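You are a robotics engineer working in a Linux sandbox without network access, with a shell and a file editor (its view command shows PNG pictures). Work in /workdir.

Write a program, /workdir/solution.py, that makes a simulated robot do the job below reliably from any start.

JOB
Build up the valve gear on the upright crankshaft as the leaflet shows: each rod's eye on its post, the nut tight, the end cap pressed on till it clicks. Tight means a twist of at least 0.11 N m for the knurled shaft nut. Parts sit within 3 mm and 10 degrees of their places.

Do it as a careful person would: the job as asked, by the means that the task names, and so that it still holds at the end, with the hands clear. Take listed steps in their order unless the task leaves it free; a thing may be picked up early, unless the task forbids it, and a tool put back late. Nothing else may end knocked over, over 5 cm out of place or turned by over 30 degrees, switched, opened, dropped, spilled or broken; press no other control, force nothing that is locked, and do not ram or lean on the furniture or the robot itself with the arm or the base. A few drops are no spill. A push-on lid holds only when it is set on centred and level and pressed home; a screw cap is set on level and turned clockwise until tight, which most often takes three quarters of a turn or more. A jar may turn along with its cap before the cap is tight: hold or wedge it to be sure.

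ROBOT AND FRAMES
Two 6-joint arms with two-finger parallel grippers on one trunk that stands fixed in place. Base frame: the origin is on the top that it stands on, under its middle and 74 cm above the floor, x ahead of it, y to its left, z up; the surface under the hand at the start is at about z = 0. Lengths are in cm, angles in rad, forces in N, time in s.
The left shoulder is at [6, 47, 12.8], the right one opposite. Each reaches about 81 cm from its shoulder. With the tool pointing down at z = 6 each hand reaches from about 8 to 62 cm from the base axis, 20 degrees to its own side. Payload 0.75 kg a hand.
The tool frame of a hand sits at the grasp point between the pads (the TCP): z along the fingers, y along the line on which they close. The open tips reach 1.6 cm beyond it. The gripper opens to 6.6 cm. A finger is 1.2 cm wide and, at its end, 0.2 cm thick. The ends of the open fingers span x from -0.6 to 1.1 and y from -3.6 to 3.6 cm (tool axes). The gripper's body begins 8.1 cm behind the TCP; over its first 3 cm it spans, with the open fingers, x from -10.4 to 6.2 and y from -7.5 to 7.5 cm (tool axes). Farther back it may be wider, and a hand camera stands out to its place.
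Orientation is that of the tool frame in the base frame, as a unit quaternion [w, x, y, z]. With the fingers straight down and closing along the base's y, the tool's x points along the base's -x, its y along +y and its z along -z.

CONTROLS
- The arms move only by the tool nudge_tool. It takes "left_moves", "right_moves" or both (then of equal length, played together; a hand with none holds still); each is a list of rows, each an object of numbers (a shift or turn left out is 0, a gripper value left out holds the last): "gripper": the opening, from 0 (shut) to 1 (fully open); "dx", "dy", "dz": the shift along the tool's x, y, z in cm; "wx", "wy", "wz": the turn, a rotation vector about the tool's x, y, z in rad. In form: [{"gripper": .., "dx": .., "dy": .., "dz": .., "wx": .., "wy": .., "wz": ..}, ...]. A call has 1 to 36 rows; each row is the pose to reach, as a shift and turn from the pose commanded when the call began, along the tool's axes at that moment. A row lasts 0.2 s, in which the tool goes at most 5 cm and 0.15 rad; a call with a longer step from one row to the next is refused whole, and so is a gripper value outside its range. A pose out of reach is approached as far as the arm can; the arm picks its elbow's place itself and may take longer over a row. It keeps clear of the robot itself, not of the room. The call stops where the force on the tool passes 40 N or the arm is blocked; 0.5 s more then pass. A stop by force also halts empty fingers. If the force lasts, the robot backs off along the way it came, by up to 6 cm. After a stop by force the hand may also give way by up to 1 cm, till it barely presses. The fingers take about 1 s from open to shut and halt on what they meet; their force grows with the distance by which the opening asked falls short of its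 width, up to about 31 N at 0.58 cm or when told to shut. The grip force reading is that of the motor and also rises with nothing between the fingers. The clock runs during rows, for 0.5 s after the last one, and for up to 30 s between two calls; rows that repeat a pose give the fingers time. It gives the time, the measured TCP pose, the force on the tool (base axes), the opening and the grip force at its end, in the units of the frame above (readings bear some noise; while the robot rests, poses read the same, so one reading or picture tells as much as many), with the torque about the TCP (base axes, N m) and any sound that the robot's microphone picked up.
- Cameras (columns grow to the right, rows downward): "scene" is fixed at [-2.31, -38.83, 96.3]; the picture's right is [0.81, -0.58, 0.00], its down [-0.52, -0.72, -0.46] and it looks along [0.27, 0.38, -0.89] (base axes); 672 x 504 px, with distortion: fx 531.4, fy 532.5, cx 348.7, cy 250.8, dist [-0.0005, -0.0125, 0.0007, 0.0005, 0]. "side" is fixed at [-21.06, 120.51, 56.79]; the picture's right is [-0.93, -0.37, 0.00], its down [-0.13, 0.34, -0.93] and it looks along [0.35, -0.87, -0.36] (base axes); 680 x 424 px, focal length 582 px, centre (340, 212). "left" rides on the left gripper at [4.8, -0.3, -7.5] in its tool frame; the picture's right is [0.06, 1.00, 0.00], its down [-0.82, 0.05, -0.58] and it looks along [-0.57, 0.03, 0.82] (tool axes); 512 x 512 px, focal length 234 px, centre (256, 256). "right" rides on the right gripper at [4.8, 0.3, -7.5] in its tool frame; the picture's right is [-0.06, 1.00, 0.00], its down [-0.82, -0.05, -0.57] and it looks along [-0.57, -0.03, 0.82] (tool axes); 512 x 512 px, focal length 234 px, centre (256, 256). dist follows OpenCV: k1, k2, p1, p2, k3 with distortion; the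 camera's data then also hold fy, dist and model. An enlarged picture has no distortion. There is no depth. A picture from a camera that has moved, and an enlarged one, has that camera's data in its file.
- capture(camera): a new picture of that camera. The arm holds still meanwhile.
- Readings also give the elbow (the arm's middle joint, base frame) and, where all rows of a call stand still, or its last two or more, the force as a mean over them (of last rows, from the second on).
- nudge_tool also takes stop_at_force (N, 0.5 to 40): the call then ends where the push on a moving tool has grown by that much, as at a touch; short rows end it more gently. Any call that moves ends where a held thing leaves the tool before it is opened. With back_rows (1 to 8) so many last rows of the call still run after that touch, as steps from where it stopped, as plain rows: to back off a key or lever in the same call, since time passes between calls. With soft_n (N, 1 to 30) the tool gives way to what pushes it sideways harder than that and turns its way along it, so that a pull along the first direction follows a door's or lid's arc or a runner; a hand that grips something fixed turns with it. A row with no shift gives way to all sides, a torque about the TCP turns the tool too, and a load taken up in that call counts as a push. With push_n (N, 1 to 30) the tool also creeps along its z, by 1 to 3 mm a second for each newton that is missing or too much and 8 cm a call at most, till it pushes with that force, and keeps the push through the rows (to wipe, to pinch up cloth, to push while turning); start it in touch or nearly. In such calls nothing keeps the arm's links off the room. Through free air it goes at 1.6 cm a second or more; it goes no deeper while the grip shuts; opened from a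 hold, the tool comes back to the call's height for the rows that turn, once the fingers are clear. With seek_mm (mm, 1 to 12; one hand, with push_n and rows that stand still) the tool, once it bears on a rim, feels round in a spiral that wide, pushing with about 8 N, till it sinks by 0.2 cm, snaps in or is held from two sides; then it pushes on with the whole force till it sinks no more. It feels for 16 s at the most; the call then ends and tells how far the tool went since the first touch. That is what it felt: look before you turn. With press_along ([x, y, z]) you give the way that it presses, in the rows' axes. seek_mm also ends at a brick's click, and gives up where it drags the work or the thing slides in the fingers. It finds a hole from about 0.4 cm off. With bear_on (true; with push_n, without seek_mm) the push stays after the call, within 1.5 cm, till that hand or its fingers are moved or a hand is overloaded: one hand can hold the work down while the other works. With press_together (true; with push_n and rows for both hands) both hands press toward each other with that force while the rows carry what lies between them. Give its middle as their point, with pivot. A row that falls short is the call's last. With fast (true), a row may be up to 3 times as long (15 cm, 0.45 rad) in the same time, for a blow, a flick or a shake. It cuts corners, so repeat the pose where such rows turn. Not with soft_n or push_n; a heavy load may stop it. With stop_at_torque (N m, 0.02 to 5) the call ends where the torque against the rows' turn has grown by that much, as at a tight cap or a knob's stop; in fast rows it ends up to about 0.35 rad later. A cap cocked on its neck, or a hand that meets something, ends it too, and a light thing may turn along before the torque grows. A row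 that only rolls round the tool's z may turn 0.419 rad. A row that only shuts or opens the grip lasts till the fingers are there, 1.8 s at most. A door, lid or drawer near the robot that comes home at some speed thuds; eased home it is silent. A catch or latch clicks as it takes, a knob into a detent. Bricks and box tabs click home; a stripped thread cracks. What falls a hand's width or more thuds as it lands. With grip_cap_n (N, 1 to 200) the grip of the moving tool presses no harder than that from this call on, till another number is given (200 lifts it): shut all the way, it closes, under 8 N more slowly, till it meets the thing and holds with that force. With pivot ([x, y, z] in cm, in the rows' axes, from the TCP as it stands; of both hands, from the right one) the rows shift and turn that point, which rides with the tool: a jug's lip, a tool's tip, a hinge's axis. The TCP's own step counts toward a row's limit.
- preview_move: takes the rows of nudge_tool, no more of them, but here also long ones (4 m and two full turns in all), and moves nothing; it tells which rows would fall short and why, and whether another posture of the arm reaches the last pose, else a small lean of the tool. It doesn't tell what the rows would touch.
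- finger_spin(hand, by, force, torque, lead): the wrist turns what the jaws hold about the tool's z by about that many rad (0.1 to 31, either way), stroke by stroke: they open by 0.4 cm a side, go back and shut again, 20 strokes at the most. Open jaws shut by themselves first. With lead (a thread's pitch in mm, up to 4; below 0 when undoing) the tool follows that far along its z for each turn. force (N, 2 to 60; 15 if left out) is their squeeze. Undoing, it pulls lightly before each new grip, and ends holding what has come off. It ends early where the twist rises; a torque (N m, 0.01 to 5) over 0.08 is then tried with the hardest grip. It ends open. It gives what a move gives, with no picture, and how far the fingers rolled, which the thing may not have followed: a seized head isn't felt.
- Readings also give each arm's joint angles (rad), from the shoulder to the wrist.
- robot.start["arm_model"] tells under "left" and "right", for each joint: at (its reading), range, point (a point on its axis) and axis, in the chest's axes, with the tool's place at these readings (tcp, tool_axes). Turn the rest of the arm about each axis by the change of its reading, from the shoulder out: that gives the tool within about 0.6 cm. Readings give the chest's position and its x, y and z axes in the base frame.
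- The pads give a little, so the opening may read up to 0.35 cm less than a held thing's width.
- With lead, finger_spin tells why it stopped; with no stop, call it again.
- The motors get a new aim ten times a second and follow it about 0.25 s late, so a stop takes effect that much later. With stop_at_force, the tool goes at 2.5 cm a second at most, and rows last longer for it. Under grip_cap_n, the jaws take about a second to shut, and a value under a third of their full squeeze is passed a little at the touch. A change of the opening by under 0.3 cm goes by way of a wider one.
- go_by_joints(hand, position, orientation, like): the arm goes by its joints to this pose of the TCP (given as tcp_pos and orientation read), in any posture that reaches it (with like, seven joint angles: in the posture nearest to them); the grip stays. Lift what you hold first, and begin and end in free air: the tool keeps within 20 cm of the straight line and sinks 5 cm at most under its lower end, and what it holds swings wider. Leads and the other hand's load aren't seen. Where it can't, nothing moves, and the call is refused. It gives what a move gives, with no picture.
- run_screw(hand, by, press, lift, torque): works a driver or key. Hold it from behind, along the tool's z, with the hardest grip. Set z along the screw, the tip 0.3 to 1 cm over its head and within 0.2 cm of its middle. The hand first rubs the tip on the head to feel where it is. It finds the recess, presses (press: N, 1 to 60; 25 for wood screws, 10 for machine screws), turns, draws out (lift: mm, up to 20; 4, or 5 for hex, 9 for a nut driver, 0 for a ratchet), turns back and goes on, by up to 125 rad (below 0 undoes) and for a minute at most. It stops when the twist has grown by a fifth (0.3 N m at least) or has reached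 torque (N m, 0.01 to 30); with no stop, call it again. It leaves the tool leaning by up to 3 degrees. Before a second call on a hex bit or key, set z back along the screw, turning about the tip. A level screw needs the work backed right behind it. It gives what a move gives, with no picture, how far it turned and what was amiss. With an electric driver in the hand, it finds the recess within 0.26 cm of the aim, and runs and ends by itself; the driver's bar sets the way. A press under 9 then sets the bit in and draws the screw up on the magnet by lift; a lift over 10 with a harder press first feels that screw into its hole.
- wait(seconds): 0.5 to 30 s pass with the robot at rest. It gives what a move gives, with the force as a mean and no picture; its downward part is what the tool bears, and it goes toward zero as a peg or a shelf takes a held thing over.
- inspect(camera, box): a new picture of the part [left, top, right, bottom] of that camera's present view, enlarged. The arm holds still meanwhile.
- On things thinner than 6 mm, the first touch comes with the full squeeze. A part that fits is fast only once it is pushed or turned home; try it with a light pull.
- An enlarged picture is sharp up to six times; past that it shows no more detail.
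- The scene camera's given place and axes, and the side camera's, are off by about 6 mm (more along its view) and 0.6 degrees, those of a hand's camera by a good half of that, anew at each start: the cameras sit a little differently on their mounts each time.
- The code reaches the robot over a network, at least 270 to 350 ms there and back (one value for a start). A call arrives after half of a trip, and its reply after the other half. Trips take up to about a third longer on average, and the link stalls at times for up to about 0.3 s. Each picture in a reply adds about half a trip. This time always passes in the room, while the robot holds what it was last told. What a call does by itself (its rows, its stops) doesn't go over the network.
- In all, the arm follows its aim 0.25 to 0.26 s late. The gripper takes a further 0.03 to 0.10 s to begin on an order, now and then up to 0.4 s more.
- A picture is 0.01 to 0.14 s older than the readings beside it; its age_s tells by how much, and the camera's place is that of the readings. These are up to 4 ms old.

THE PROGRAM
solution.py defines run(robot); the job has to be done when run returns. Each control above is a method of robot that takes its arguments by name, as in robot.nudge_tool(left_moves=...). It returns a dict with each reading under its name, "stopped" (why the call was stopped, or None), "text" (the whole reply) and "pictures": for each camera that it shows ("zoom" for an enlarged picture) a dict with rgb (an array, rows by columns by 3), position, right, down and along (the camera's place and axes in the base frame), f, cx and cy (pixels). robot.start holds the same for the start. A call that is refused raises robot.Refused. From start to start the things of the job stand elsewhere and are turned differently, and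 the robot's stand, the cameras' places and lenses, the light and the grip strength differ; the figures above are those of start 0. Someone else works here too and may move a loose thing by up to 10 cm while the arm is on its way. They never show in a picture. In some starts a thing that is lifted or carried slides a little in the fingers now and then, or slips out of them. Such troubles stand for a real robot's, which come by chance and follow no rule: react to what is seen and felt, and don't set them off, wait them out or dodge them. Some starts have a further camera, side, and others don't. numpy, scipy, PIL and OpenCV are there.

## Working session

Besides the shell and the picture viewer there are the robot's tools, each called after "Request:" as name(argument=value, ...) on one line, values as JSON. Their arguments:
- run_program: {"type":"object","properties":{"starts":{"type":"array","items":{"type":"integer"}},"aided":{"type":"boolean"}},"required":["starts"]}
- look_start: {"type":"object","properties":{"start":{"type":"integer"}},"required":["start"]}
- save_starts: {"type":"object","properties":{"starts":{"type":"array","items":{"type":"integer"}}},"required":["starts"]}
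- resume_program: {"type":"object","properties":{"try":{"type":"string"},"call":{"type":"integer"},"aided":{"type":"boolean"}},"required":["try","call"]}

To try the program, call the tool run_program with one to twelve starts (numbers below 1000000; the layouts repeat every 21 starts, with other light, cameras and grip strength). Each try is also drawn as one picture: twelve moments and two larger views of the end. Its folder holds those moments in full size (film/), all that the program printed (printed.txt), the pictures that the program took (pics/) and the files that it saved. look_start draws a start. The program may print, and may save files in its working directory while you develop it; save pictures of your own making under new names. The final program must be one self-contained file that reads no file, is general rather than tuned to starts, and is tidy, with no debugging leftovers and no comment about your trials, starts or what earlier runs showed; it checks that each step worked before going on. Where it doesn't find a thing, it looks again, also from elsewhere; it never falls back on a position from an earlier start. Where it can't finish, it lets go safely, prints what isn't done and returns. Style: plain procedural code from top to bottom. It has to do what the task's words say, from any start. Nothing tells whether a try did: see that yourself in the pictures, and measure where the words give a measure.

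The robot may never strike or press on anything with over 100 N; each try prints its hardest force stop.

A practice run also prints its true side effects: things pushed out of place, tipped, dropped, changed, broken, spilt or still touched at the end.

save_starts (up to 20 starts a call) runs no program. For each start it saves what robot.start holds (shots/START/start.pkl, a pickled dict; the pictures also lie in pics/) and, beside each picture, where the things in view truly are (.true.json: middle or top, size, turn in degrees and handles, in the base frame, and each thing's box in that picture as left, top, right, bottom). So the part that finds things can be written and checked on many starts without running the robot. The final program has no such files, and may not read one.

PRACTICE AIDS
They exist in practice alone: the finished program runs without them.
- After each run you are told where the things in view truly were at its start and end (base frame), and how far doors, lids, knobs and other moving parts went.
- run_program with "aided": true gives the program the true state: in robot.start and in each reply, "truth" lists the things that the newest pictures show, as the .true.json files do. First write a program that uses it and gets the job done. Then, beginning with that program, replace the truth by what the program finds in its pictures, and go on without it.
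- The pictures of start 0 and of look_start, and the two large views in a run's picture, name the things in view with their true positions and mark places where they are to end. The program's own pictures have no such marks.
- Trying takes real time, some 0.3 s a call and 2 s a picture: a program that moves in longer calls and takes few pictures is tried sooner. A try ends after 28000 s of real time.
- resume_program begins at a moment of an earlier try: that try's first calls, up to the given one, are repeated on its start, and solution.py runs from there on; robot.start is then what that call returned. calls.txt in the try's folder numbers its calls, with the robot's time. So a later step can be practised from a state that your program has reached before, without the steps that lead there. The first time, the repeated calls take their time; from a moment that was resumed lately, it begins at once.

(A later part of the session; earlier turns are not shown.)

```bash
cd /workdir; cat dev/src/e_*.py dev/src/f_*.py
```

```text
# ---------------------------------------------------------------- keeping clear of things

TRAVEL_HEIGHT = 25.0


def grid(xs, ys, zs):
    return np.stack(np.meshgrid(xs, ys, zs), -1).reshape(-1, 3)


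HAND_BODY = np.vstack([grid([-2.2, 0.2, 2.7], np.linspace(-7.5, 7.5, 11), [-8.1, -11]),
                       grid([4.2, 6.2], [-1.5, 0, 1.5], [-6.8, -9.5]),
                       grid([-4, -6, -8.2, -10.4], [-2.6, -0.9, 0.9, 2.6], [-10, -14]),
                       grid([-3.5, 0, 3.5], [-3.5, 0, 3.5], [-14, -17, -20, -23])])


def finger_points(opening):
    points = grid([-0.4, 0.9], [0, 0.5, 1], [TIP, 0.8, -0.2, -1.5, -3, -4.5, -6, -7.5])
    back = TIP - points[:, 2]
    points[:, 0] += np.sign(points[:, 0]) * 0.1 * back
    points[:, 1] = opening / 2 + 0.1 * back + points[:, 1] * (0.25 + 0.33 * back)
    return np.vstack([points, points * [1, -1, 1]])


def arm_points(hand, q, opening):
    T, elbow, wrist = links(hand, q + state[hand]["errors"][:6])
    forearm = wrist + np.outer(np.linspace(0, 1, 12), elbow - wrist) - 3.5 * UP
    own = [HAND_BODY, finger_points(opening)]
    if state[hand]["holds"]:
        own.append(outline_points(state[hand]["holds"], state[hand]["held"]))
    return np.vstack([apply(T, np.vstack(own)), forearm])


def pillars():
    """Upright cylinders (x, y, radius, top) round the stand and the robot's mast and feet."""
    local = [(0, 0, 0.9, STUD_TOP + 0.6), (0, 0, 3.0, SHOULDER_TOP + 0.4)]
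    for x, y, top in POSTS.values():
        local += [(x * k, y * k, 0.9, top + PIN_LENGTH) for k in (0.5, 0.75, 1)]
    local = np.array(local)
    local[:, :2] = apply(state["stand"], np.c_[local[:, :2], local[:, 3]])[:, :2]
    return np.vstack([local, [(0, 0, 3.0, 100), (0, 0, 5.5, 6), (6, 47, 7.0, 12), (6, -47, 7.0, 12)]])


def clearance(hand, q, opening=FULL_OPENING, floor=None):
    """How far the arm stays from the stand, the mast, the leaflet, the walls and a given height."""
    points, around = arm_points(hand, q, opening), pillars()
    beside = np.hypot(points[:, :1] - around[:, 0], points[:, 1:2] - around[:, 1]) - around[:, 2]
    above = points[:, 2:] - around[:, 3]
    gaps = np.where((beside > 0) & (above > 0), np.hypot(beside, above), np.maximum(beside, above))
    x, y, z = apply(inv(state["leaflet"]), points).T
    leaflet = np.max([z * np.sin(LEAFLET_LEAN) - x * np.cos(LEAFLET_LEAN), -x, abs(y) - 21, z - 26.5], axis=0) - 0.6
    waist, shoulder = q[:2] + state[hand]["errors"][:2]
    elbow_out = 30 * np.sin(-shoulder) * np.sin(waist) + 5.5 * abs(np.cos(waist)) + 2 * abs(np.sin(waist))
    gap = min(gaps.min(), leaflet.min(), points[:, 1].min() + 53, 2 * (8.6 - elbow_out) + 20 * (hand == "left"))
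    return gap if floor is None else min(gap, points[:, 2].min() - floor)


def effort(a, b):
    return (abs(b - a) * [1.4, 1.4, 1.1, 1, 1, 0.6]).max() + 0.1 * abs(b - a).sum()


def some_posture(hand, start, goal, dice):
    """A random posture with the fingers more or less down, its waist and wrist roll between those of two others."""
    while True:
        waist, roll = (start + (goal - start) * np.clip(dice.uniform(-0.7, 1.7, 6), 0, 1))[[0, 5]]
        way = about_z(-SIDE[hand] * (waist + dice.normal(0, 0.05)))[:, 0]
        place = np.r_[(SHOULDER[hand] + dice.uniform(22, 55) * way)[:2], dice.uniform(9, 32)]
        q = solve(hand, hand_down(hand, place, np.arctan2(-way[1], -way[0]), dice.uniform(-0.4, 0.7)))
        if q is not None:
            return np.r_[q[:5], roll]


def route(hand, start, goal):
    """Postures to go through, joint by joint, so that the arm keeps clear of things; None if there are none."""
    opening, dice = state[hand]["width"], np.random.default_rng(1)
    room = lambda q: clearance(hand, q, opening, floor=2.5)
    tight = [(q, room(q)) for q in (start, goal)]

    def clear(a, b):
        count = int(effort(a, b) / 0.06) + 2
        for i in sorted(range(1, count + 1), key=lambda i: i * 0.618 % 1):
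            q = a + (b - a) * i / count
            if room(q) < min(2.5, *(gap - 0.2 + 4 * effort(end, q) for end, gap in tight)):
                return False
        return True

    def shortened(path):
        far = next(i for i in range(len(path) - 1, 0, -1) if i == 1 or clear(path[0], path[i]))
        return [path[far]] + (shortened(path[far:]) if far < len(path) - 1 else [])

    if clear(start, goal):
        return [goal]
    vias = sorted((some_posture(hand, start, goal, dice) for _ in range(150)), key=lambda q: effort(start, q) + effort(q, goal))
    for via in vias[:60]:
        if clear(start, via) and clear(via, goal):
            return [via, goal]
    trees = [[start]], [[goal]]
    for attempt in range(1200):
        grown, other, wish = trees[attempt % 2], trees[1 - attempt % 2], some_posture(hand, start, goal, dice)
        branch = min(grown, key=lambda path: effort(path[-1], wish))
        q = branch[-1] + (wish - branch[-1]) * min(1, dice.uniform(0.1, 0.8) / effort(branch[-1], wish))
        if clear(branch[-1], q):
            grown.append(branch + [q])
            meeting = min(other, key=lambda path: effort(path[-1], q))
            if clear(q, meeting[-1]):
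                return shortened((branch + [q] + meeting[::-1])[::1 - 2 * (attempt % 2)])
    return None


def travel(hand, goal):
    path = route(hand, state[hand]["q"], goal)
    if path is None:
        raise Trouble("no clear way for the %s arm" % hand)
    for q in path:
        swing(hand, q)


def park(hand):
    home = hand_down(hand, (40, 37 * SIDE[hand], TRAVEL_HEIGHT), np.pi)
    if norm((tool_pose(hand) - home)[:3, 3]) > 4:
        travel(hand, solve(hand, home))


def make_way(hand):
    park(HANDS[1 - HANDS.index(hand)])


# ---------------------------------------------------------------- looking, and learning the arms' errors

def behind_fingers(hand, opening=None):
    """A test of which points in the hand camera's frame the fingers hide."""
    mount, half = camera_mount(hand), (opening or state[hand]["width"]) / 2

    def covered(seen):
        ray = apply(mount, seen) - mount[:3, 3]
        out = np.zeros(len(seen), bool)
        for x, reach in ((-1.5, -1.7), (-0.7, 0.4), (-0.25, TIP), (0.3, TIP), (0.9, TIP), (1.3, -0.5), (2.0, -3.5)):
            t = (x - mount[0, 3]) / np.minimum(ray[:, 0], -1e-6)
            p = mount[:3, 3] + t[:, None] * ray
            out |= (t < 1.05) & (p[:, 2] < reach) & ((abs(p[:, 1]) > half - 0.12 + 0.1 * (TIP - p[:, 2])) | (p[:, 2] < -5.5))
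        return out
    return covered


def behind(model, T, also):
    """A test of which points in a camera's frame are hidden by a model at the pose T, or by what another test knows."""
    back = inv(T)
    return lambda seen: hidden(apply(back, seen), back[:3, 3], model["solids"]) | also(seen)


def behind_hand(hand):
    """A test of which points in the hand camera's frame the fingers, or the part in them, hide."""
    name = state[hand]["holds"]
    return behind(PARTS[name], inv(camera_mount(hand)) @ state[hand]["held"], behind_fingers(hand)) if name else behind_fingers(hand)


def behind_work(hand):
    """A test of which points in the hand camera's frame the hand, the stand or the leaflet hides."""
    camera, normal = camera_pose(hand), np.array([np.cos(LEAFLET_LEAN), 0, -np.sin(LEAFLET_LEAN)])
    nearer = behind({"solids": built_stand()["solids"][1:]}, inv(camera) @ state["stand"], behind_hand(hand))
    T = inv(state["leaflet"]) @ camera

    def covered(seen):
        points, eye = apply(T, seen), T[:3, 3]
        through = eye + (points - eye) * (eye @ normal / ((eye - points) @ normal + 1e-9))[:, None]
        return nearer(seen) | ((points @ normal > 0) & (abs(through[:, 1]) < 21) & (through[:, 2] < 26.5))
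    return covered


def photograph(hand, points=None, margin=1.15):
    """A picture by the hand's camera, enlarged on these points of the room if any are given."""
    if points is None:
        return state["robot"].capture(camera=hand)["pictures"][hand]
    at = pixels(state[hand]["lens"], apply(inv(camera_pose(hand)), points))
    half = float(np.clip(np.ptp(at, axis=0).max() / 2 * margin, 43, 255))
    x, y = np.clip((at.min(0) + at.max(0)) / 2, half, 511 - half).tolist()
    return state["robot"].inspect(camera=hand, box=[x - half, y - half, x + half, y + half])["pictures"]["zoom"]


def viewpoint(hand, target, distance, lean, roll, sway=0.0, ahead=0.2):
    """Joint readings that put target at a distance from the camera, in the clear part of its picture."""
    way = outward(hand, target)
    R = turn(sway * way) @ hand_down(hand, target, np.arctan2(-way[1], -way[0]) + roll, lean)[:3, :3]
    return solve(hand, pose(target - R @ (MOUNT[hand][:3, 3] + distance * np.array([-np.sin(ahead), 0, np.cos(ahead)])), R))


def search_stand(picture, camera, covered):
    """The best match for the stand in a picture: its score and its pose in the room."""
    centre, size, cell = np.array([30, 0, PLATE_TOP]), 160, 0.4
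    spectrum = smooth_spectrum(plan_view(picture, camera, centre, size, cell, covered), 0.7)
    guesses = []
    for yaw in np.radians(np.arange(-180, 180, 4)):
        scores = match_map(spectrum, PLATE, camera, centre, upright(*centre[:2], 0, yaw), cell)
        row, column = np.unravel_index(scores.argmax(), scores.shape)
        guesses.append((scores.max(), *(centre[:2] + (np.array([column, row]) - size // 2) * cell), 0, yaw))
    found = []
    for guess in sorted(guesses, reverse=True)[:4]:
        T = fit([picture], PLATE, inv(camera) @ upright(*guess[1:]), 8, 0.3, (1, 1, 1, 0.06, 0.06, 0.06), covered, 1.5)[0]
        T, score, _ = fit([picture], built_stand(), T, 5, 0.2, (0.5, 0.5, 0.5, 0.04, 0.04, 0.04), covered)
        found.append((score, camera @ T))
    return max(found, key=lambda f: f[0])


def adjust():
    """Least squares for the joints' zero errors, the cameras' seats and the stand's place, from all sightings."""
    spread = np.r_[np.tile([0.035] * 6 + [0.35] * 3 + [0.006] * 3, 2), 100, 100, 100]
    x = np.r_[state["left"]["errors"], state["right"]["errors"], state["stand"][:2, 3], heading(state["stand"])]

    def misfit(x, hand, q, seen):
        errors = x[12 * HANDS.index(hand):][:12]
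        camera = to_pose(errors[6:]) @ MOUNT[hand]
        if q is None:
            return to_vector(inv(seen) @ inv(camera))
        return to_vector(inv(seen) @ inv(links(hand, q + errors[:6])[0] @ camera) @ upright(x[24], x[25], 0, x[26]))

    for _ in range(3):
        H, pull = np.diag(spread ** -2.0), -x * spread ** -2.0
        for hand, q, seen, weight in state["sightings"]:
            r, J = misfit(x, hand, q, seen), np.zeros((6, 27))
            for i in [*range(12 * HANDS.index(hand), 12 * HANDS.index(hand) + 12), 24, 25, 26]:
                J[:, i] = (misfit(x + 1e-5 * np.eye(27)[i], hand, q, seen) - r) / 1e-5
            H, pull = H + J.T @ weight @ J, pull - J.T @ weight @ r
        x = x + np.linalg.solve(H, pull)
    state["left"]["errors"], state["right"]["errors"], state["stand"] = x[:12], x[12:24], upright(x[24], x[25], 0, x[26])


def stand_corners():
    return apply(state["stand"], np.vstack([grid([-4.8, 7.8], [-9.5, 9.5], [0]), [(0, 0, STUD_TOP)],
                                            [(x, y, top + PIN_LENGTH) for x, y, top in POSTS.values()]]))


def sight_stand(hand, first):
    """Fits the stand in a new picture and notes the sighting."""
    picture, camera, covered = photograph(hand, None if first else stand_corners(), 1.3), camera_pose(hand), behind_fingers(hand)
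    for T in (None if first else state["stand"], None):
        T = inv(camera) @ (search_stand(picture, camera, covered)[1] if T is None else T)
        T = fit([picture], PLATE, T, 16, 0.3, (1, 1, 1, 0.04, 0.04, 0.04), covered, 1.5)[0]
        T, score, doubt = fit([picture], bare_stand(), T, 6, 0.15, (0.5, 0.5, 0.5, 0.04, 0.04, 0.04), covered)
        if score > 0.68 and norm((camera @ T - state["stand"])[:3, 3]) < 7:
            state["sightings"].append((hand, state[hand]["q"], T, inv(doubt + np.diag([0.06] * 3 + [0.002] * 3) ** 2)))
            adjust()
            return True
    return False


def sight_fingers(hand):
    """Fits the open fingers in a picture, which shows where the camera sits on the hand."""
    picture = photograph(hand, apply(tool_pose(hand), grid([0], [-4.4, 4.4], [0, TIP])))
    T, score, doubt = fit([picture], finger_edges(state[hand]["width"]), inv(camera_mount(hand)), 14, 0.1, [0.3] * 3 + [0.004] * 3)
    if score > 0.75:
        state["sightings"].append((hand, None, T, inv(doubt + np.diag([0.04] * 3 + [0.01] * 3) ** 2)))
        adjust()


def calibrate(hand, wanted):
    """Views the stand in postures that differ widely, which shows how far the arm's readings are off."""
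    target, tried, count = apply(state["stand"], (0, 0, 5)), [], 0
    make_way(hand)
    for _ in range(wanted + 4):
        views = [viewpoint(hand, target, distance, lean, roll, sway) for distance in (26, 31)
                 for lean in (-0.15, 0.1, 0.35, 0.6) for roll in (-2.4, -1.2, 0, 1.2, 2.4) for sway in (-0.25, 0, 0.25)]
        views = [q for q in views if q is not None and clearance(hand, q) > (3 if count else 5)]
        if count:
            q = max(views, key=lambda q: min(norm((q - old) * [2, 2, 2, 1.5, 1.5, 0.6]) for old in tried))
        else:
            q = sorted(views, key=lambda q: norm(q - state[hand]["q"]))[min(3 * len(tried), len(views) - 1)]
        travel(hand, q)
        tried.append(q)
        count += sight_stand(hand, count == 0)
        if count == wanted:
            break
    if count < 2:
        raise Trouble("the %s hand's camera does not make out the stand" % hand)
    sight_fingers(hand)


def start_views():
    """The first pictures, each with its camera's pose and a test of what the fingers hide."""
    pictures = state["robot"].start["pictures"]
    return ([(pictures[hand], camera_pose(hand, state[hand]["first"]), behind_fingers(hand, FULL_OPENING)) for hand in HANDS]
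            + [(pictures["scene"], given_pose(pictures["scene"]), None)])


def find_stand():
    """Finds the stand in the first pictures, or else in new ones from higher up."""
    views = start_views()
    for hand, yaw in zip(HANDS * 3, (0, 0, 0.8, -0.8, -0.8, 0.8)):
        score, T = max((search_stand(*view) for view in views), key=lambda f: f[0])
        print('stand score %.2f'%score)
        if score > 0.62:
            state["stand"] = upright(T[0, 3], T[1, 3], 0, heading(T))
            return
        slide(hand, hand_down(hand, (28, 18 * SIDE[hand], TRAVEL_HEIGHT + 1), np.pi + yaw, 0.15))
        views = [(photograph(hand), camera_pose(hand), behind_fingers(hand))]
    raise Trouble("the stand is not found")


def find_leaflet():
    """Finds the leaflet, which stands behind the work, so that the hands can keep off it."""
    points, ways = edges(leaflet_edges(), np.array([-20, 0, 30]), 1.3)
    places, best = grid(np.arange(38, 66, 0.7), np.arange(-45, 45, 0.7), [0]), []
    views = [(picture, inv(camera), fft.ifft2(smooth_spectrum(edge_field(tones(picture, 0.7)), 2.0)))
             for picture, camera, _ in start_views()]
    for yaw in np.radians(np.arange(-10, 11, 2)):
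        scores = 0
        for picture, back, field in views:
            at, ahead = (pixels(picture, apply(back, places[:, None] + p @ about_z(yaw).T)) for p in (points, points + 0.1 * ways))
            use, along = inside(picture, at), (ahead - at) @ [1, 1j]
            columns, rows = np.rint(at * use[..., None]).astype(int).transpose(2, 0, 1)
            scores = scores - (field[rows, columns] * np.conj(along) ** 2 / (abs(along) ** 2 + 1e-9) * use).real.mean(1)
        best.append((scores.max(), upright(*places[scores.argmax()], yaw)))
    state["leaflet"] = max(best, key=lambda f: f[0])[1]
```

```bash
cd /workdir; cat dev/src/g_*.py dev/src/h_*.py dev/src/j_*.py
```

```text
# ---------------------------------------------------------------- finding and measuring the parts

def flat_direction(picture, model, T):
    """The turn about its axis that brings a bore's flat to where the picture has it, and how clear that is."""
    a, radii = np.radians(np.arange(0, 360, 3)), np.arange(0.42, 0.7, 0.01)
    points = np.stack([np.outer(np.cos(a), radii), np.outer(np.sin(a), radii), np.full((120, len(radii)), model["height"])], -1)
    view = np.log(tones_at(picture, apply(T, points), 1.4))
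    slope = norm(np.gradient(view, axis=1), axis=2)
    slope = slope / (slope.max(1, keepdims=True) + 0.02)
    span = np.arange(-11, 12)
    columns = np.rint((BORE_FLAT / np.cos(np.radians(3 * span)) - 0.42) / 0.01).astype(int)
    rows = (np.arange(120)[:, None] + 60 + span) % 120
    scores = (slope[rows, columns] - slope[:, 18:23].max(1)[rows]).mean(1)
    return wrap(a[scores.argmax()]), scores.max()


def measure(picture, camera, name, guess, span, turns, prior, covered=None, about_ring=False):
    """Searches round a guess for a part, up to span away and at the given turns; returns its pose and score."""
    model = PARTS[name]
    local, centre = inv(guess) @ camera, np.r_[(0, 0) if about_ring else model["centre"], model["height"]]
    size = 160
    cell = max(2.2 * (span + model["radius"] + 3 * about_ring) / size, 0.04)
    spectrum = smooth_spectrum(plan_view(picture, local, centre, size, cell, covered), max(0.7, 0.05 / cell))
    ticks = (np.arange(size) - size // 2) * cell
    near = np.hypot(*np.meshgrid(ticks, ticks)) <= span
    found = []
    for yaw in turns if model["centre"].any() or name == "coupling" else [0]:
        place = pose(centre) @ upright(0, 0, 0, yaw) @ pose(-centre)
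        scores = match_map(spectrum, model, local, centre, place, cell) * near
        row, column = np.unravel_index(scores.argmax(), scores.shape)
        found.append((scores.max(), shifted(place, (ticks[column], ticks[row], 0))))
    T = inv(local) @ max(found, key=lambda f: f[0])[1]
    scale = picture["f"] / T[2, 3]
    step = max(0.04, 5 / scale)
    T, score, _ = fit([picture], model, T, np.clip(0.1 * scale, 4, 14), step, prior, covered, 2.0)
    if model["keyed"] and not model["centre"].any() and len(turns) > 12:
        T = T @ upright(0, 0, 0, flat_direction(picture, model, T)[0])
    T, score, _ = fit([picture], model, T, 4, step, prior, covered)
    return camera @ T, score


def likeness(picture, camera, name, T, covered):
    """The share of a part's edges that the picture has in their place and direction."""
    model, local, size, cell = PARTS[name], inv(T) @ camera, 160, 0.07
    centre = np.r_[model["centre"], model["height"]]
    spectrum = smooth_spectrum(plan_view(picture, local, centre, size, cell, covered), 0.5)
    return match_map(spectrum, model, local, centre, np.eye(4), cell)[size // 2, size // 2]


def colour_of(picture, camera, name, T):
    model = PARTS[name]
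    points = grid(np.linspace(2.4, 4.6, 6), [-0.15, 0.15], [0.8]) if model["length"] else around(UP * model["height"], model["face"])
    r, g, b = np.median(tones_at(picture, apply(inv(camera) @ T, points)[None], 0.7)[0], 0) - 25
    if g > 1.25 * r + 8:
        return "green"
    return "glare" if min(r, g) > 220 else "gold" if r - b > 0.19 * (r + b) + 8 else "dark" if r < 70 else "grey"


def renamed(item, name):
    """The same sheave, taken for one whose flat lies another way."""
    old, new = (complex(*PARTS[n]["centre"]) for n in (item["name"], name))
    return {**item, "name": name, "pose": item["pose"] @ upright(0, 0, 0, np.angle(old / new))}


def overlap(a, b):
    return any(gap_to_part(p["name"], p["pose"], middle(q["name"], q["pose"])[None, :2])[0] < 0.2 for p, q in ((a, b), (b, a)))


def floor_at(point):
    x, y, _ = apply(inv(state["stand"]), point)
    return PLATE_TOP if -4.8 < x < 7.8 and abs(y) < 9.5 else 0.2


def ring_candidates(picture, camera, covered, centre, half):
    """Places where the picture has the circles of some part, the clearest first."""
    size, cell, eye = 32 * int(half / 1.6 + 3), 0.1, camera[:3, 3]
    plane = np.r_[centre[:2], floor_at(centre) + 1]
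    spectrum, found = smooth_spectrum(plan_view(picture, camera, plane, size, cell, covered), 0.6), []
    for name in [name for name in PARTS if name not in SHEAVES[1:]]:
        z, *radii = PARTS[name]["rings"]
        scale = (eye[2] - plane[2]) / (eye[2] - plane[2] + 1 - z)
        scores = match_map(spectrum, {"solids": [], "marks": [(0, 0, r * scale, 0) for r in radii]}, camera, plane, pose(plane), cell)
        for row, column in zip(*np.nonzero((scores == ndimage.maximum_filter(scores, 15)) & (scores > 0.38))):
            ray = plane + np.array([column - size // 2, row - size // 2, 0]) * cell - eye
            floor = floor_at(eye + ray)
            place = np.r_[(eye + ray * (floor + z - eye[2]) / ray[2])[:2], floor]
            found.append((scores[row, column] + PARTS[name]["lead"], name, place))
    return sorted(found, key=lambda f: -f[0])[:40]


def spot_parts(picture, camera, covered, centre, half):
    """The loose parts that a picture shows round centre."""
    found = []
    for promise, name, place in ring_candidates(picture, camera, covered, centre, half):
        model, is_rod = PARTS[name], PARTS[name]["length"] > 0
        if any(other["score"] > promise + 0.1 and gap_to_part(other["name"], other["pose"], place[None, :2])[0] < 0 for other in found):
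            continue
        guess = pose(place - np.r_[model["centre"], 0] * (not is_rod))
        T, _ = measure(picture, camera, name, guess, 0.5, np.radians(np.arange(0, 360, 5 if is_rod else 20)),
                       (0.3, 0.3, 0.25, 0.01, 0.01, 0.1), covered, is_rod)
        colour = colour_of(picture, camera, name, T)
        item = {"name": name, "pose": upright(*T[:3, 3], heading(T)), "sure": False}
        if name in SHEAVES:
            item = renamed(item, next((other for other in SHEAVES if colour in PARTS[other]["colours"]), name))
        match = likeness(picture, camera, name, T, covered) - 0.2 * (colour not in PARTS[item["name"]]["colours"])
        if match > 0.48:
            found = with_part(found, {**item, "score": match + model["lead"]})
    return found


def with_part(items, item):
    """The list with item in place of weaker sightings at its place."""
    rivals = [other for other in items if overlap(other, item)]
    if any(other["sure"] > item["sure"] or other["sure"] == item["sure"] and other["score"] > item["score"] for other in rivals):
        return items
    return [other for other in items if not overlap(other, item)] + [item]


def forget(item):
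    state["loose"] = [other for other in state["loose"] if other is not item]


def note_clutter(picture, camera, covered, centre, half):
    """Notes where on the table the picture shows edges: rims, parts and other things that lie there."""
    size, cell, centre = int(half / 0.125) * 2, 0.125, np.r_[centre[:2], 0.8]
    rows, columns = np.nonzero(abs(plan_view(picture, camera, centre, size, cell, covered)) > 0.75)
    old = state["clutter"]
    seen = apply(inv(camera), np.c_[old, np.full(len(old), centre[2])])
    renewed = inside(picture, pixels(picture, seen)) & ~covered(seen) & (abs(old - centre[:2]).max(1) < half)
    state["clutter"] = np.vstack([old[~renewed], (np.c_[columns, rows] - size // 2) * cell + centre[:2]])


def overlook(target, turned=0.0, half=14):
    """Brings a hand's camera over a place on the table and notes what lies round it."""
    views = []
    for hand in HANDS:
        for lean in (0, 0.2, -0.25, 0.4, -0.5, 0.6):
            for roll_by in (0, 0.8, -0.8):
                q = viewpoint(hand, target, 32, lean, roll_by + turned, 0, 0.12)
                if q is not None and clearance(hand, q, floor=15) > 2.5:
                    views.append((abs(lean) + 0.1 * abs(roll_by) + 0.01 * norm(target - SHOULDER[hand]), hand, q))
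    if not views:
        return
    _, hand, q = min(views, key=lambda view: view[0])
    make_way(hand)
    if state[hand]["width"] < FULL_OPENING - 0.3:
        grip(hand, FULL_OPENING)
    travel(hand, q)
    view = photograph(hand, around(target, half), 1.0), camera_pose(hand), behind_work(hand)
    note_clutter(*view, target, half)
    items = spot_parts(*view, target, half)
    note_survey(hand,view,target,items)
    for item in items:
        state["loose"] = with_part(state["loose"], item)


def table_places(shift=0.0):
    """Places from which the pictures cover all that the hands can reach."""
    return [np.array([x - shift, y + shift, 0.5]) for row, y in enumerate(np.arange(-33.5, 39, 18)) for x in (15, 33, 51)[::(-1) ** row]]


def best_sighting(name):
    """The likeliest loose part of that name; a sheave that has not been seen from close by may be any sheave."""
    items = [item for item in state["loose"] if item["name"] == name or name in SHEAVES and item["name"] in SHEAVES and not item["sure"]]
    return max(items, key=lambda item: (item["name"] == name, item["score"]), default=None)


def find(name):
    """A sighting of a loose part. Where there is none, looks near where it was lost, then everywhere, twice."""
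    lost, state["lost"] = state["lost"], None
    shifts = [] if lost is None else [(0, 0), (7, 7), (-7, 7), (-7, -7), (7, -7)]
    views = [(np.r_[lost[:2] + shift, 0.5], 0) for shift in shifts]
    views += [(place, 1.0) for place in table_places()] + [(place, -1.0) for place in table_places(6)]
    for place, turned in views:
        if best_sighting(name):
            break
        overlook(place, turned)
    if not best_sighting(name):
        raise Trouble("the %s is not found" % name)
    return best_sighting(name)

# ---------------------------------------------------------------- picking up and putting down

HOVER = 5.0
OVER_STUD = STUD_TOP + 1.9


def opening_for(name):
    return min(PARTS[name]["width"] + 1.2, FULL_OPENING)


def held_pose(hand, q=None):
    return tool_pose(hand, q) @ state[hand]["held"]


def at_height(T, z):
    return shifted(T, UP * (z - T[2, 3]))


def eased(hand, T, held, most=0.16):
    """Joint readings that hold a part at T, tipped away from the shoulder no more than the arm's reach requires."""
    for lean in np.arange(0, most + 0.001, 0.02):
        R = turn(lean * np.cross(outward(hand, T[:3, 3]), UP))
        q = solve(hand, pose(T[:3, 3], R @ T[:3, :3]) @ inv(held))
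        if q is not None:
            return q
    return None


def delivery(hand, index, held):
    """The pose in which the hand can set a part that it holds this way on its seat, or None."""
    name, seat = STEPS[index]
    seat = state["stand"] @ seat
    if not PARTS[name]["keyed"]:
        way = -outward(hand, seat[:3, 3])
        seat = seat @ upright(0, 0, 0, np.arctan2(way[1], way[0]) - heading(seat @ inv(held)))
    rod = PARTS[name]["length"] > 0
    level_from = seat[2, 3] + 2 if rod else max(seat[2, 3], SHOULDER_TOP) + 0.5
    path = [eased(hand, seat, held, 0), eased(hand, at_height(seat, level_from), held, 0.04),
            eased(hand, at_height(seat, OVER_STUD), held)]
    if any(q is None or abs(q[5]) > JOINT_HIGH[5] - 0.08 for q in path) or rod and held[0, 0] < 0:
        return None
    return seat


def column_is_clear(hand, T, opening):
    """Whether the tool can go straight between T and its hovering place above."""
    path = [solve(hand, shifted(T, UP * rise)) for rise in (-0.5, HOVER)]
    return all(q is not None and abs(q[5]) < JOINT_HIGH[5] - 0.04 and clearance(hand, q, opening) > 0.6 for q in path)


def grasp_pose(hand, name, T, yaw, lean):
    """A leaning hand pinches near the lower corner of its pads, high enough for both fingertips to clear the table."""
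    model, place = PARTS[name], middle(name, T)
    R = hand_down(hand, place, yaw, lean)[:3, :3]
    corner = 0.7 * np.clip(R[2, 0], -0.55, 0.55)
    height = (0.46 - abs(corner)) * abs(R[2, 0]) + max(model["tips"], 0.1 + (opening_for(name) / 2 + 0.1) * abs(R[2, 1]))
    on_axis = PINCH[0] * (name == "nut" and lean == 0)
    return pose(place + UP * height - R @ (PINCH - (corner + on_axis, 0, 0)), R)


def grips(hand, item, leans):
    """Tool poses in which the hand can take a loose part, each with its cost, the best first."""
    name, T = item["name"], item["pose"]
    model, way, found = PARTS[name], outward(hand, middle(name, T)), []
    near = state["clutter"][norm(state["clutter"] - middle(name, T)[:2], axis=1) < 7]
    near = near[gap_to_part(name, T, near) > 0.4]
    if model["length"]:
        yaws = heading(T) + np.array([0, np.pi])
    else:
        yaws = np.arctan2(way[1], way[0]) + np.radians(np.arange(0, 360, 10))
    for lean in leans:
        for yaw in yaws:
            goal = grasp_pose(hand, name, T, yaw, lean)
            if column_is_clear(hand, goal, opening_for(name)):
                landing = apply(goal, [(PINCH[0], s * (opening_for(name) / 2 + 0.3), TIP) for s in (1, -1)])
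                clutter = np.exp(-((near[:, None] - landing[:, :2]) ** 2).sum(2) / 1.2).sum() / 20
                slant = 3 * abs(lean) + 10 * abs(goal[2, 1])
                shunned = sum(3 * np.cos(yaw - old) ** 8 for old in item.get("failed", []))
                change = to_vector(inv(tool_pose(hand)) @ shifted(goal, UP * HOVER))
                stay = 0.4 * (norm(change[:3]) < 4 and norm(change[3:]) < 0.12)
                found.append((clutter + slant + shunned + 0.15 * abs(solve(hand, goal)[5]) - stay, goal))
    return sorted(found, key=lambda f: f[0])


def direct_grip(item, index):
    """The best hand and tool pose for taking a part straight to its seat, or None."""
    found = []
    for hand in HANDS:
        far = norm((state["stand"][:3, 3] - SHOULDER[hand])[:2])
        for cost, goal in grips(hand, item, [0]) if far < 59 else []:
            if delivery(hand, index, inv(goal) @ item["pose"]) is not None:
                found.append((cost + 0.3 * max(far - 50, 0), hand, goal))
                break
    return min(found, key=lambda f: f[0])[1:] if found else None


def any_grip(item):
    found = [(cost, hand, goal) for hand in HANDS
             for cost, goal in grips(hand, item, [0, 0.15, -0.15, 0.3, -0.3, 0.45, -0.45, 0.6, -0.6, -0.75])[:1]]
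    if not found:
        raise Trouble("the %s lies out of reach" % item["name"])
    return min(found, key=lambda f: f[0])[1:]


def look_at_part(hand, item):
    """Measures a loose part from close by. Returns whether it is there."""
    name, guess, camera, covered = item["name"], item["pose"], camera_pose(hand), behind_fingers(hand)
    centre, radius = middle(name, guess), PARTS[name]["radius"] + 2.2
    picture = photograph(hand, np.vstack([around(centre, min(radius, 5)), outline_points(name, guess)]), 1.05)
    turns = np.radians(np.arange(0, 360, 4 if PARTS[name]["length"] else 10))
    T, score = measure(picture, camera, name, guess, 2.0, turns, (0.3, 0.3, 0.3, 0.01, 0.01, 0.1), covered)
    note('look',name,picture,inv(camera)@T,score,to_vector(inv(guess)@T),covered=covered)
    note_clutter(picture, camera, covered, centre, radius + 1)
    if score < PARTS[name]["least"]:
        return False
    item["pose"] = upright(*T[:3, 3], heading(T))
    return True


def look_at_held(hand, on_stand=False):
    """Measures how the part sits in the fingers and notes it."""
    name, guess, camera = state[hand]["holds"], held_pose(hand), camera_pose(hand)
    picture, covered = photograph(hand, outline_points(name, guess), 1.2), behind_fingers(hand)
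    if on_stand:
        covered = behind(bare_stand(), inv(camera) @ state["stand"], covered)
    T, score = measure(picture, camera, name, guess, 0.8, np.radians(np.arange(-20, 21, 4)), (0.3, 0.3, 0.3, 0.1, 0.1, 0.1), covered)
    note('held',name,picture,inv(camera)@T,score,to_vector(inv(guess)@T),covered=covered)
    if score < PARTS[name]["least"]:
        raise Trouble("the %s is not seen in the fingers" % name)
    state[hand]["held"] = inv(tool_pose(hand)) @ T


def take(hand, item, goal):
    name = item["name"]
    held = inv(goal) @ item["pose"]
    slide(hand, shifted(goal, UP * 1.7), opening=opening_for(name))
    home_in(hand, shifted(item["pose"], UP * 1.7), held, 0.2, 0.6, 0.06)
    slide(hand, goal, 1.0)
    home_in(hand, item["pose"], held, 0.12, 0.12, 0.03, 4)
    print('at grasp',(tool_pose(hand)-goal)[:3,3])
    if (tool_pose(hand) - goal)[2, 3] > 0.3:
        item.setdefault("failed", []).append(heading(goal))
        raise Trouble("the fingers do not get down beside the %s" % name)
    grip(hand, 0)
    print('width',state[hand]['width'])
    if not -0.45 < state[hand]["width"] - PARTS[name]["width"] < 0.2:
        item.setdefault("failed", []).append(heading(goal))
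        raise Trouble("the fingers did not close on the %s" % name)
    state[hand].update(holds=name, held=held)
    state["loose"] = [other for other in state["loose"] if other is not item]
    state["clutter"] = state["clutter"][gap_to_part(name, item["pose"], state["clutter"]) > 0.6]
    slide(hand, shifted(tool_pose(hand), UP * HOVER))


def open_fingers(hand):
    name, state[hand]["holds"] = state[hand]["holds"], None
    grip(hand, opening_for(name))


def free_spots(name):
    """Poses for a part on the bare table or a tray's floor, the roomiest and handiest first."""
    taken = cKDTree(np.vstack([state["clutter"], apply(state["stand"], grid(np.arange(-5, 8), np.arange(-9, 10), [0]))[:, :2],
                               *[outline_points(item["name"], item["pose"])[:, :2] for item in state["loose"]]]))
    found = []
    for x, y, _ in grid(np.arange(10, 47, 2.0), np.arange(-36, 37, 2.0), [0]):
        for yaw in np.radians(np.arange(0, 360, 30)):
            T = upright(x, y, 0, yaw) @ pose(-np.r_[PARTS[name]["centre"], 0])
            room = min(taken.query(np.vstack([outline_points(name, T)[:, :2], (x, y)]))[0].min(), 2.5)
            if room < 0.8 and not PARTS[name]["length"]:
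                break
            if room > 0.8:
                found.append((np.hypot(x - 14, y) / 10 - room, T))
    return [T for _, T in sorted(found, key=lambda f: f[0])]


def set_down(hand, index):
    """Puts the held part where a hand can take it on to its seat."""
    name, held = state[hand]["holds"], state[hand]["held"]
    for T in free_spots(name):
        if column_is_clear(hand, T @ inv(held), opening_for(name)) and direct_grip({"name": name, "pose": T}, index):
            break
    else:
        raise Trouble("there is no free place for the %s" % name)
    travel(hand, solve(hand, at_height(T, HOVER) @ inv(held)))
    look_at_held(hand)
    slide(hand, at_height(T, 1.2) @ inv(state[hand]["held"]))
    slide(hand, at_height(T, -0.35) @ inv(state[hand]["held"]), 0.6, free=False)
    T = held_pose(hand)
    print('set down at',T[:3,3],tilt(T))
    if T[2, 3] > 0.9:
        state["clutter"] = np.vstack([state["clutter"], outline_points(name, T)[:, :2]])
        raise Trouble("something lies where the %s was to go" % name)
    open_fingers(hand)
    state["loose"].append({"name": name, "pose": upright(*T[:2, 3], np.clip(T[2, 3], 0, 0.4), heading(T))})
    slide(hand, shifted(tool_pose(hand), UP * HOVER))


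def hover_over(item, index):
    """Brings a hand over a loose part and measures it. Returns the hand, its grasp and whether that leads to the seat."""
    seen = False
    for _ in range(5):
        direct = direct_grip(item, index)
        hand, goal = direct or any_grip(item)
        change = to_vector(inv(tool_pose(hand)) @ shifted(goal, UP * HOVER))
        if seen and norm(change[:3]) < 3 and norm(change[3:]) < 0.5:
            return hand, goal, direct is not None
        make_way(hand)
        if state[hand]["width"] < min(opening_for(item["name"]) + 2, FULL_OPENING) - 0.3:
            grip(hand, FULL_OPENING)
        travel(hand, solve(hand, shifted(goal, UP * HOVER)))
        seen = look_at_part(hand, item)
        if not seen:
            state["loose"] = [other for other in state["loose"] if other is not item]
            state["lost"] = middle(item["name"], item["pose"])
            raise Trouble("the %s is not where it was seen" % item["name"])
    raise Trouble("no way to take the %s" % item["name"])


def fetch(index):
    """Takes up the part of a step so that it can be put on; returns the hand that holds it."""
    for _ in range(3):
        item = find(STEPS[index][0])
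        hand, goal, direct = hover_over(item, index)
        print('take',item['name'],hand,'direct',direct,item['pose'][:3,3],'lean %.2f'%np.arccos(-goal[2,2]))
        take(hand, item, goal)
        if direct:
            return hand
        look_at_held(hand)
        set_down(hand, index)
    raise Trouble("the %s cannot be brought within reach" % STEPS[index][0])

# ---------------------------------------------------------------- putting the parts on

FEEL_ROUND = [(0, 0, 0)] * 2 + [(r * np.cos(a), r * np.sin(a), 0) for r in (0.16, 0.3) for a in np.radians([0, 120, 240, 60, 180, 300])]
LOWEST_TIPS = STUD_TOP - 9.3


def carry(hand, goal, speed=0.8, **options):
    """Moves the held part straight to goal."""
    start = held_pose(hand)
    count = int(norm((goal - start)[:3, 3]) / speed) + 1
    path = [eased(hand, between(start, goal, (i + 1) / count), state[hand]["held"], 0.24) for i in range(count)]
    if any(q is None for q in path):
        raise Trouble("a place on the stand is out of reach")
    follow(hand, path, 1.5 * speed, **options)


def peck(hand, goal, depth, tolerance):
    """Aims the wrist so that the part will pass through goal, then lowers it by the shoulder to depth below that."""
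    held = state[hand]["held"]
    home_in(hand, goal, held, tolerance, np.inf, 0.2 * tolerance, 8)
    q = state[hand]["q"].copy()
    q[1] = trimmed(hand, shifted(goal, -UP * depth), held)[1]
    follow(hand, [q], 0.35, free=False)


def pass_edge(hand, seat, edge, through, tolerance):
    """Lowers the held part past the height of an edge to the height through, feeling round if it is held up."""
    for offset in FEEL_ROUND:
        goal = shifted(at_height(seat, edge), state[hand]["bias"] + offset)
        carry(hand, shifted(goal, UP * 0.5))
        peck(hand, goal, edge - through + 0.5, tolerance)
        print('peck',edge,offset,(held_pose(hand)-at_height(seat,0))[:3,3],state['reply'][hand+'_ft_force'])
        if held_pose(hand)[2, 3] < through:
            return
        carry(hand, at_height(held_pose(hand), edge + 0.6))
        look_at_held(hand, True)
    raise Trouble("the %s does not go on" % state[hand]["holds"])


def lower_to(hand, seat, z):
    """Slides the held part down the shaft to the height z."""
    while held_pose(hand)[2, 3] > z + 0.45:
        height = max(z, held_pose(hand)[2, 3] - 3)
        carry(hand, shifted(at_height(seat, height), state[hand]["bias"]), free=False)
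        if held_pose(hand)[2, 3] > height + 1.0:
            raise Trouble("the %s jams on the way down" % state[hand]["holds"])
        if height == z:
            break


def is_seated(name, T, seat):
    turned = abs(wrap(heading(T) - heading(seat))) * PARTS[name]["keyed"]
    return norm((T - seat)[:2, 3]) < 0.3 and abs((T - seat)[2, 3]) < 0.35 and tilt(T) < 0.12 and turned < 0.15


def look_at_seat(hand, name, seat):
    """Measures the part that should be on its seat; returns its pose, or None if it is not seen."""
    camera = camera_pose(hand)
    picture = photograph(hand, outline_points(name, seat), 1.3)
    covered = behind(bare_stand(), inv(camera) @ state["stand"], behind_fingers(hand))
    T, score = measure(picture, camera, name, seat, 0.5, np.radians([-4, 0, 4]), (0.2, 0.2, 0.3, 0.03, 0.03, 0.1), covered)
    note('seat',name,picture,inv(camera)@T,score,to_vector(inv(seat)@T),covered=covered)
    return T if score > PARTS[name]["least"] else None


def withdraw(hand):
    """Raises the open hand over the top of the stud."""
    carry(hand, at_height(held_pose(hand), OVER_STUD), 2.0)


def bring_over_stud(hand, index):
    travel(hand, eased(hand, at_height(delivery(hand, index, state[hand]["held"]), OVER_STUD), state[hand]["held"]))
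    look_at_held(hand)
    seat = delivery(hand, index, state[hand]["held"])
    if seat is None:
        raise Trouble("the %s has shifted in the fingers" % STEPS[index][0])
    return seat


def slip_on(hand, index):
    """Puts a ring or a rod on the shaft and takes it down to its seat."""
    name, seat = STEPS[index][0], bring_over_stud(hand, index)
    z = seat[2, 3]
    if PARTS[name]["length"]:
        carry(hand, shifted(at_height(seat, z + 2.2), state[hand]["bias"]), 1.5)
        look_at_held(hand, True)
        pass_edge(hand, seat, z + PIN_LENGTH, z + 0.65, 0.05)
        lowest = z
    else:
        pass_edge(hand, seat, STUD_TOP, STUD_TOP - 0.5, 0.1)
        pass_edge(hand, seat, SHOULDER_TOP, SHOULDER_TOP - 0.4, 0.06)
        state[hand]["bias"] += 0.6 * ((held_pose(hand) - seat)[:3, 3] * [1, 1, 0] - state[hand]["bias"])
        lowest = max(z, LOWEST_TIPS - PARTS[name]["tips"])
    lower_to(hand, seat, lowest)
    if lowest == z:
        carry(hand, shifted(seat, state[hand]["bias"] - UP * 0.6), 0.4, free=False, rest=2)
    print('bottom',(held_pose(hand)-seat)[:3,3],state['reply'][hand+'_ft_force'])
    look_at_held(hand, True)
    if not is_seated(name, held_pose(hand), seat) and lowest == z:
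        print('NOT SEATED',to_vector(inv(seat)@held_pose(hand)))
    open_fingers(hand)
    look_at_seat(hand, name, seat)
    withdraw(hand)
```

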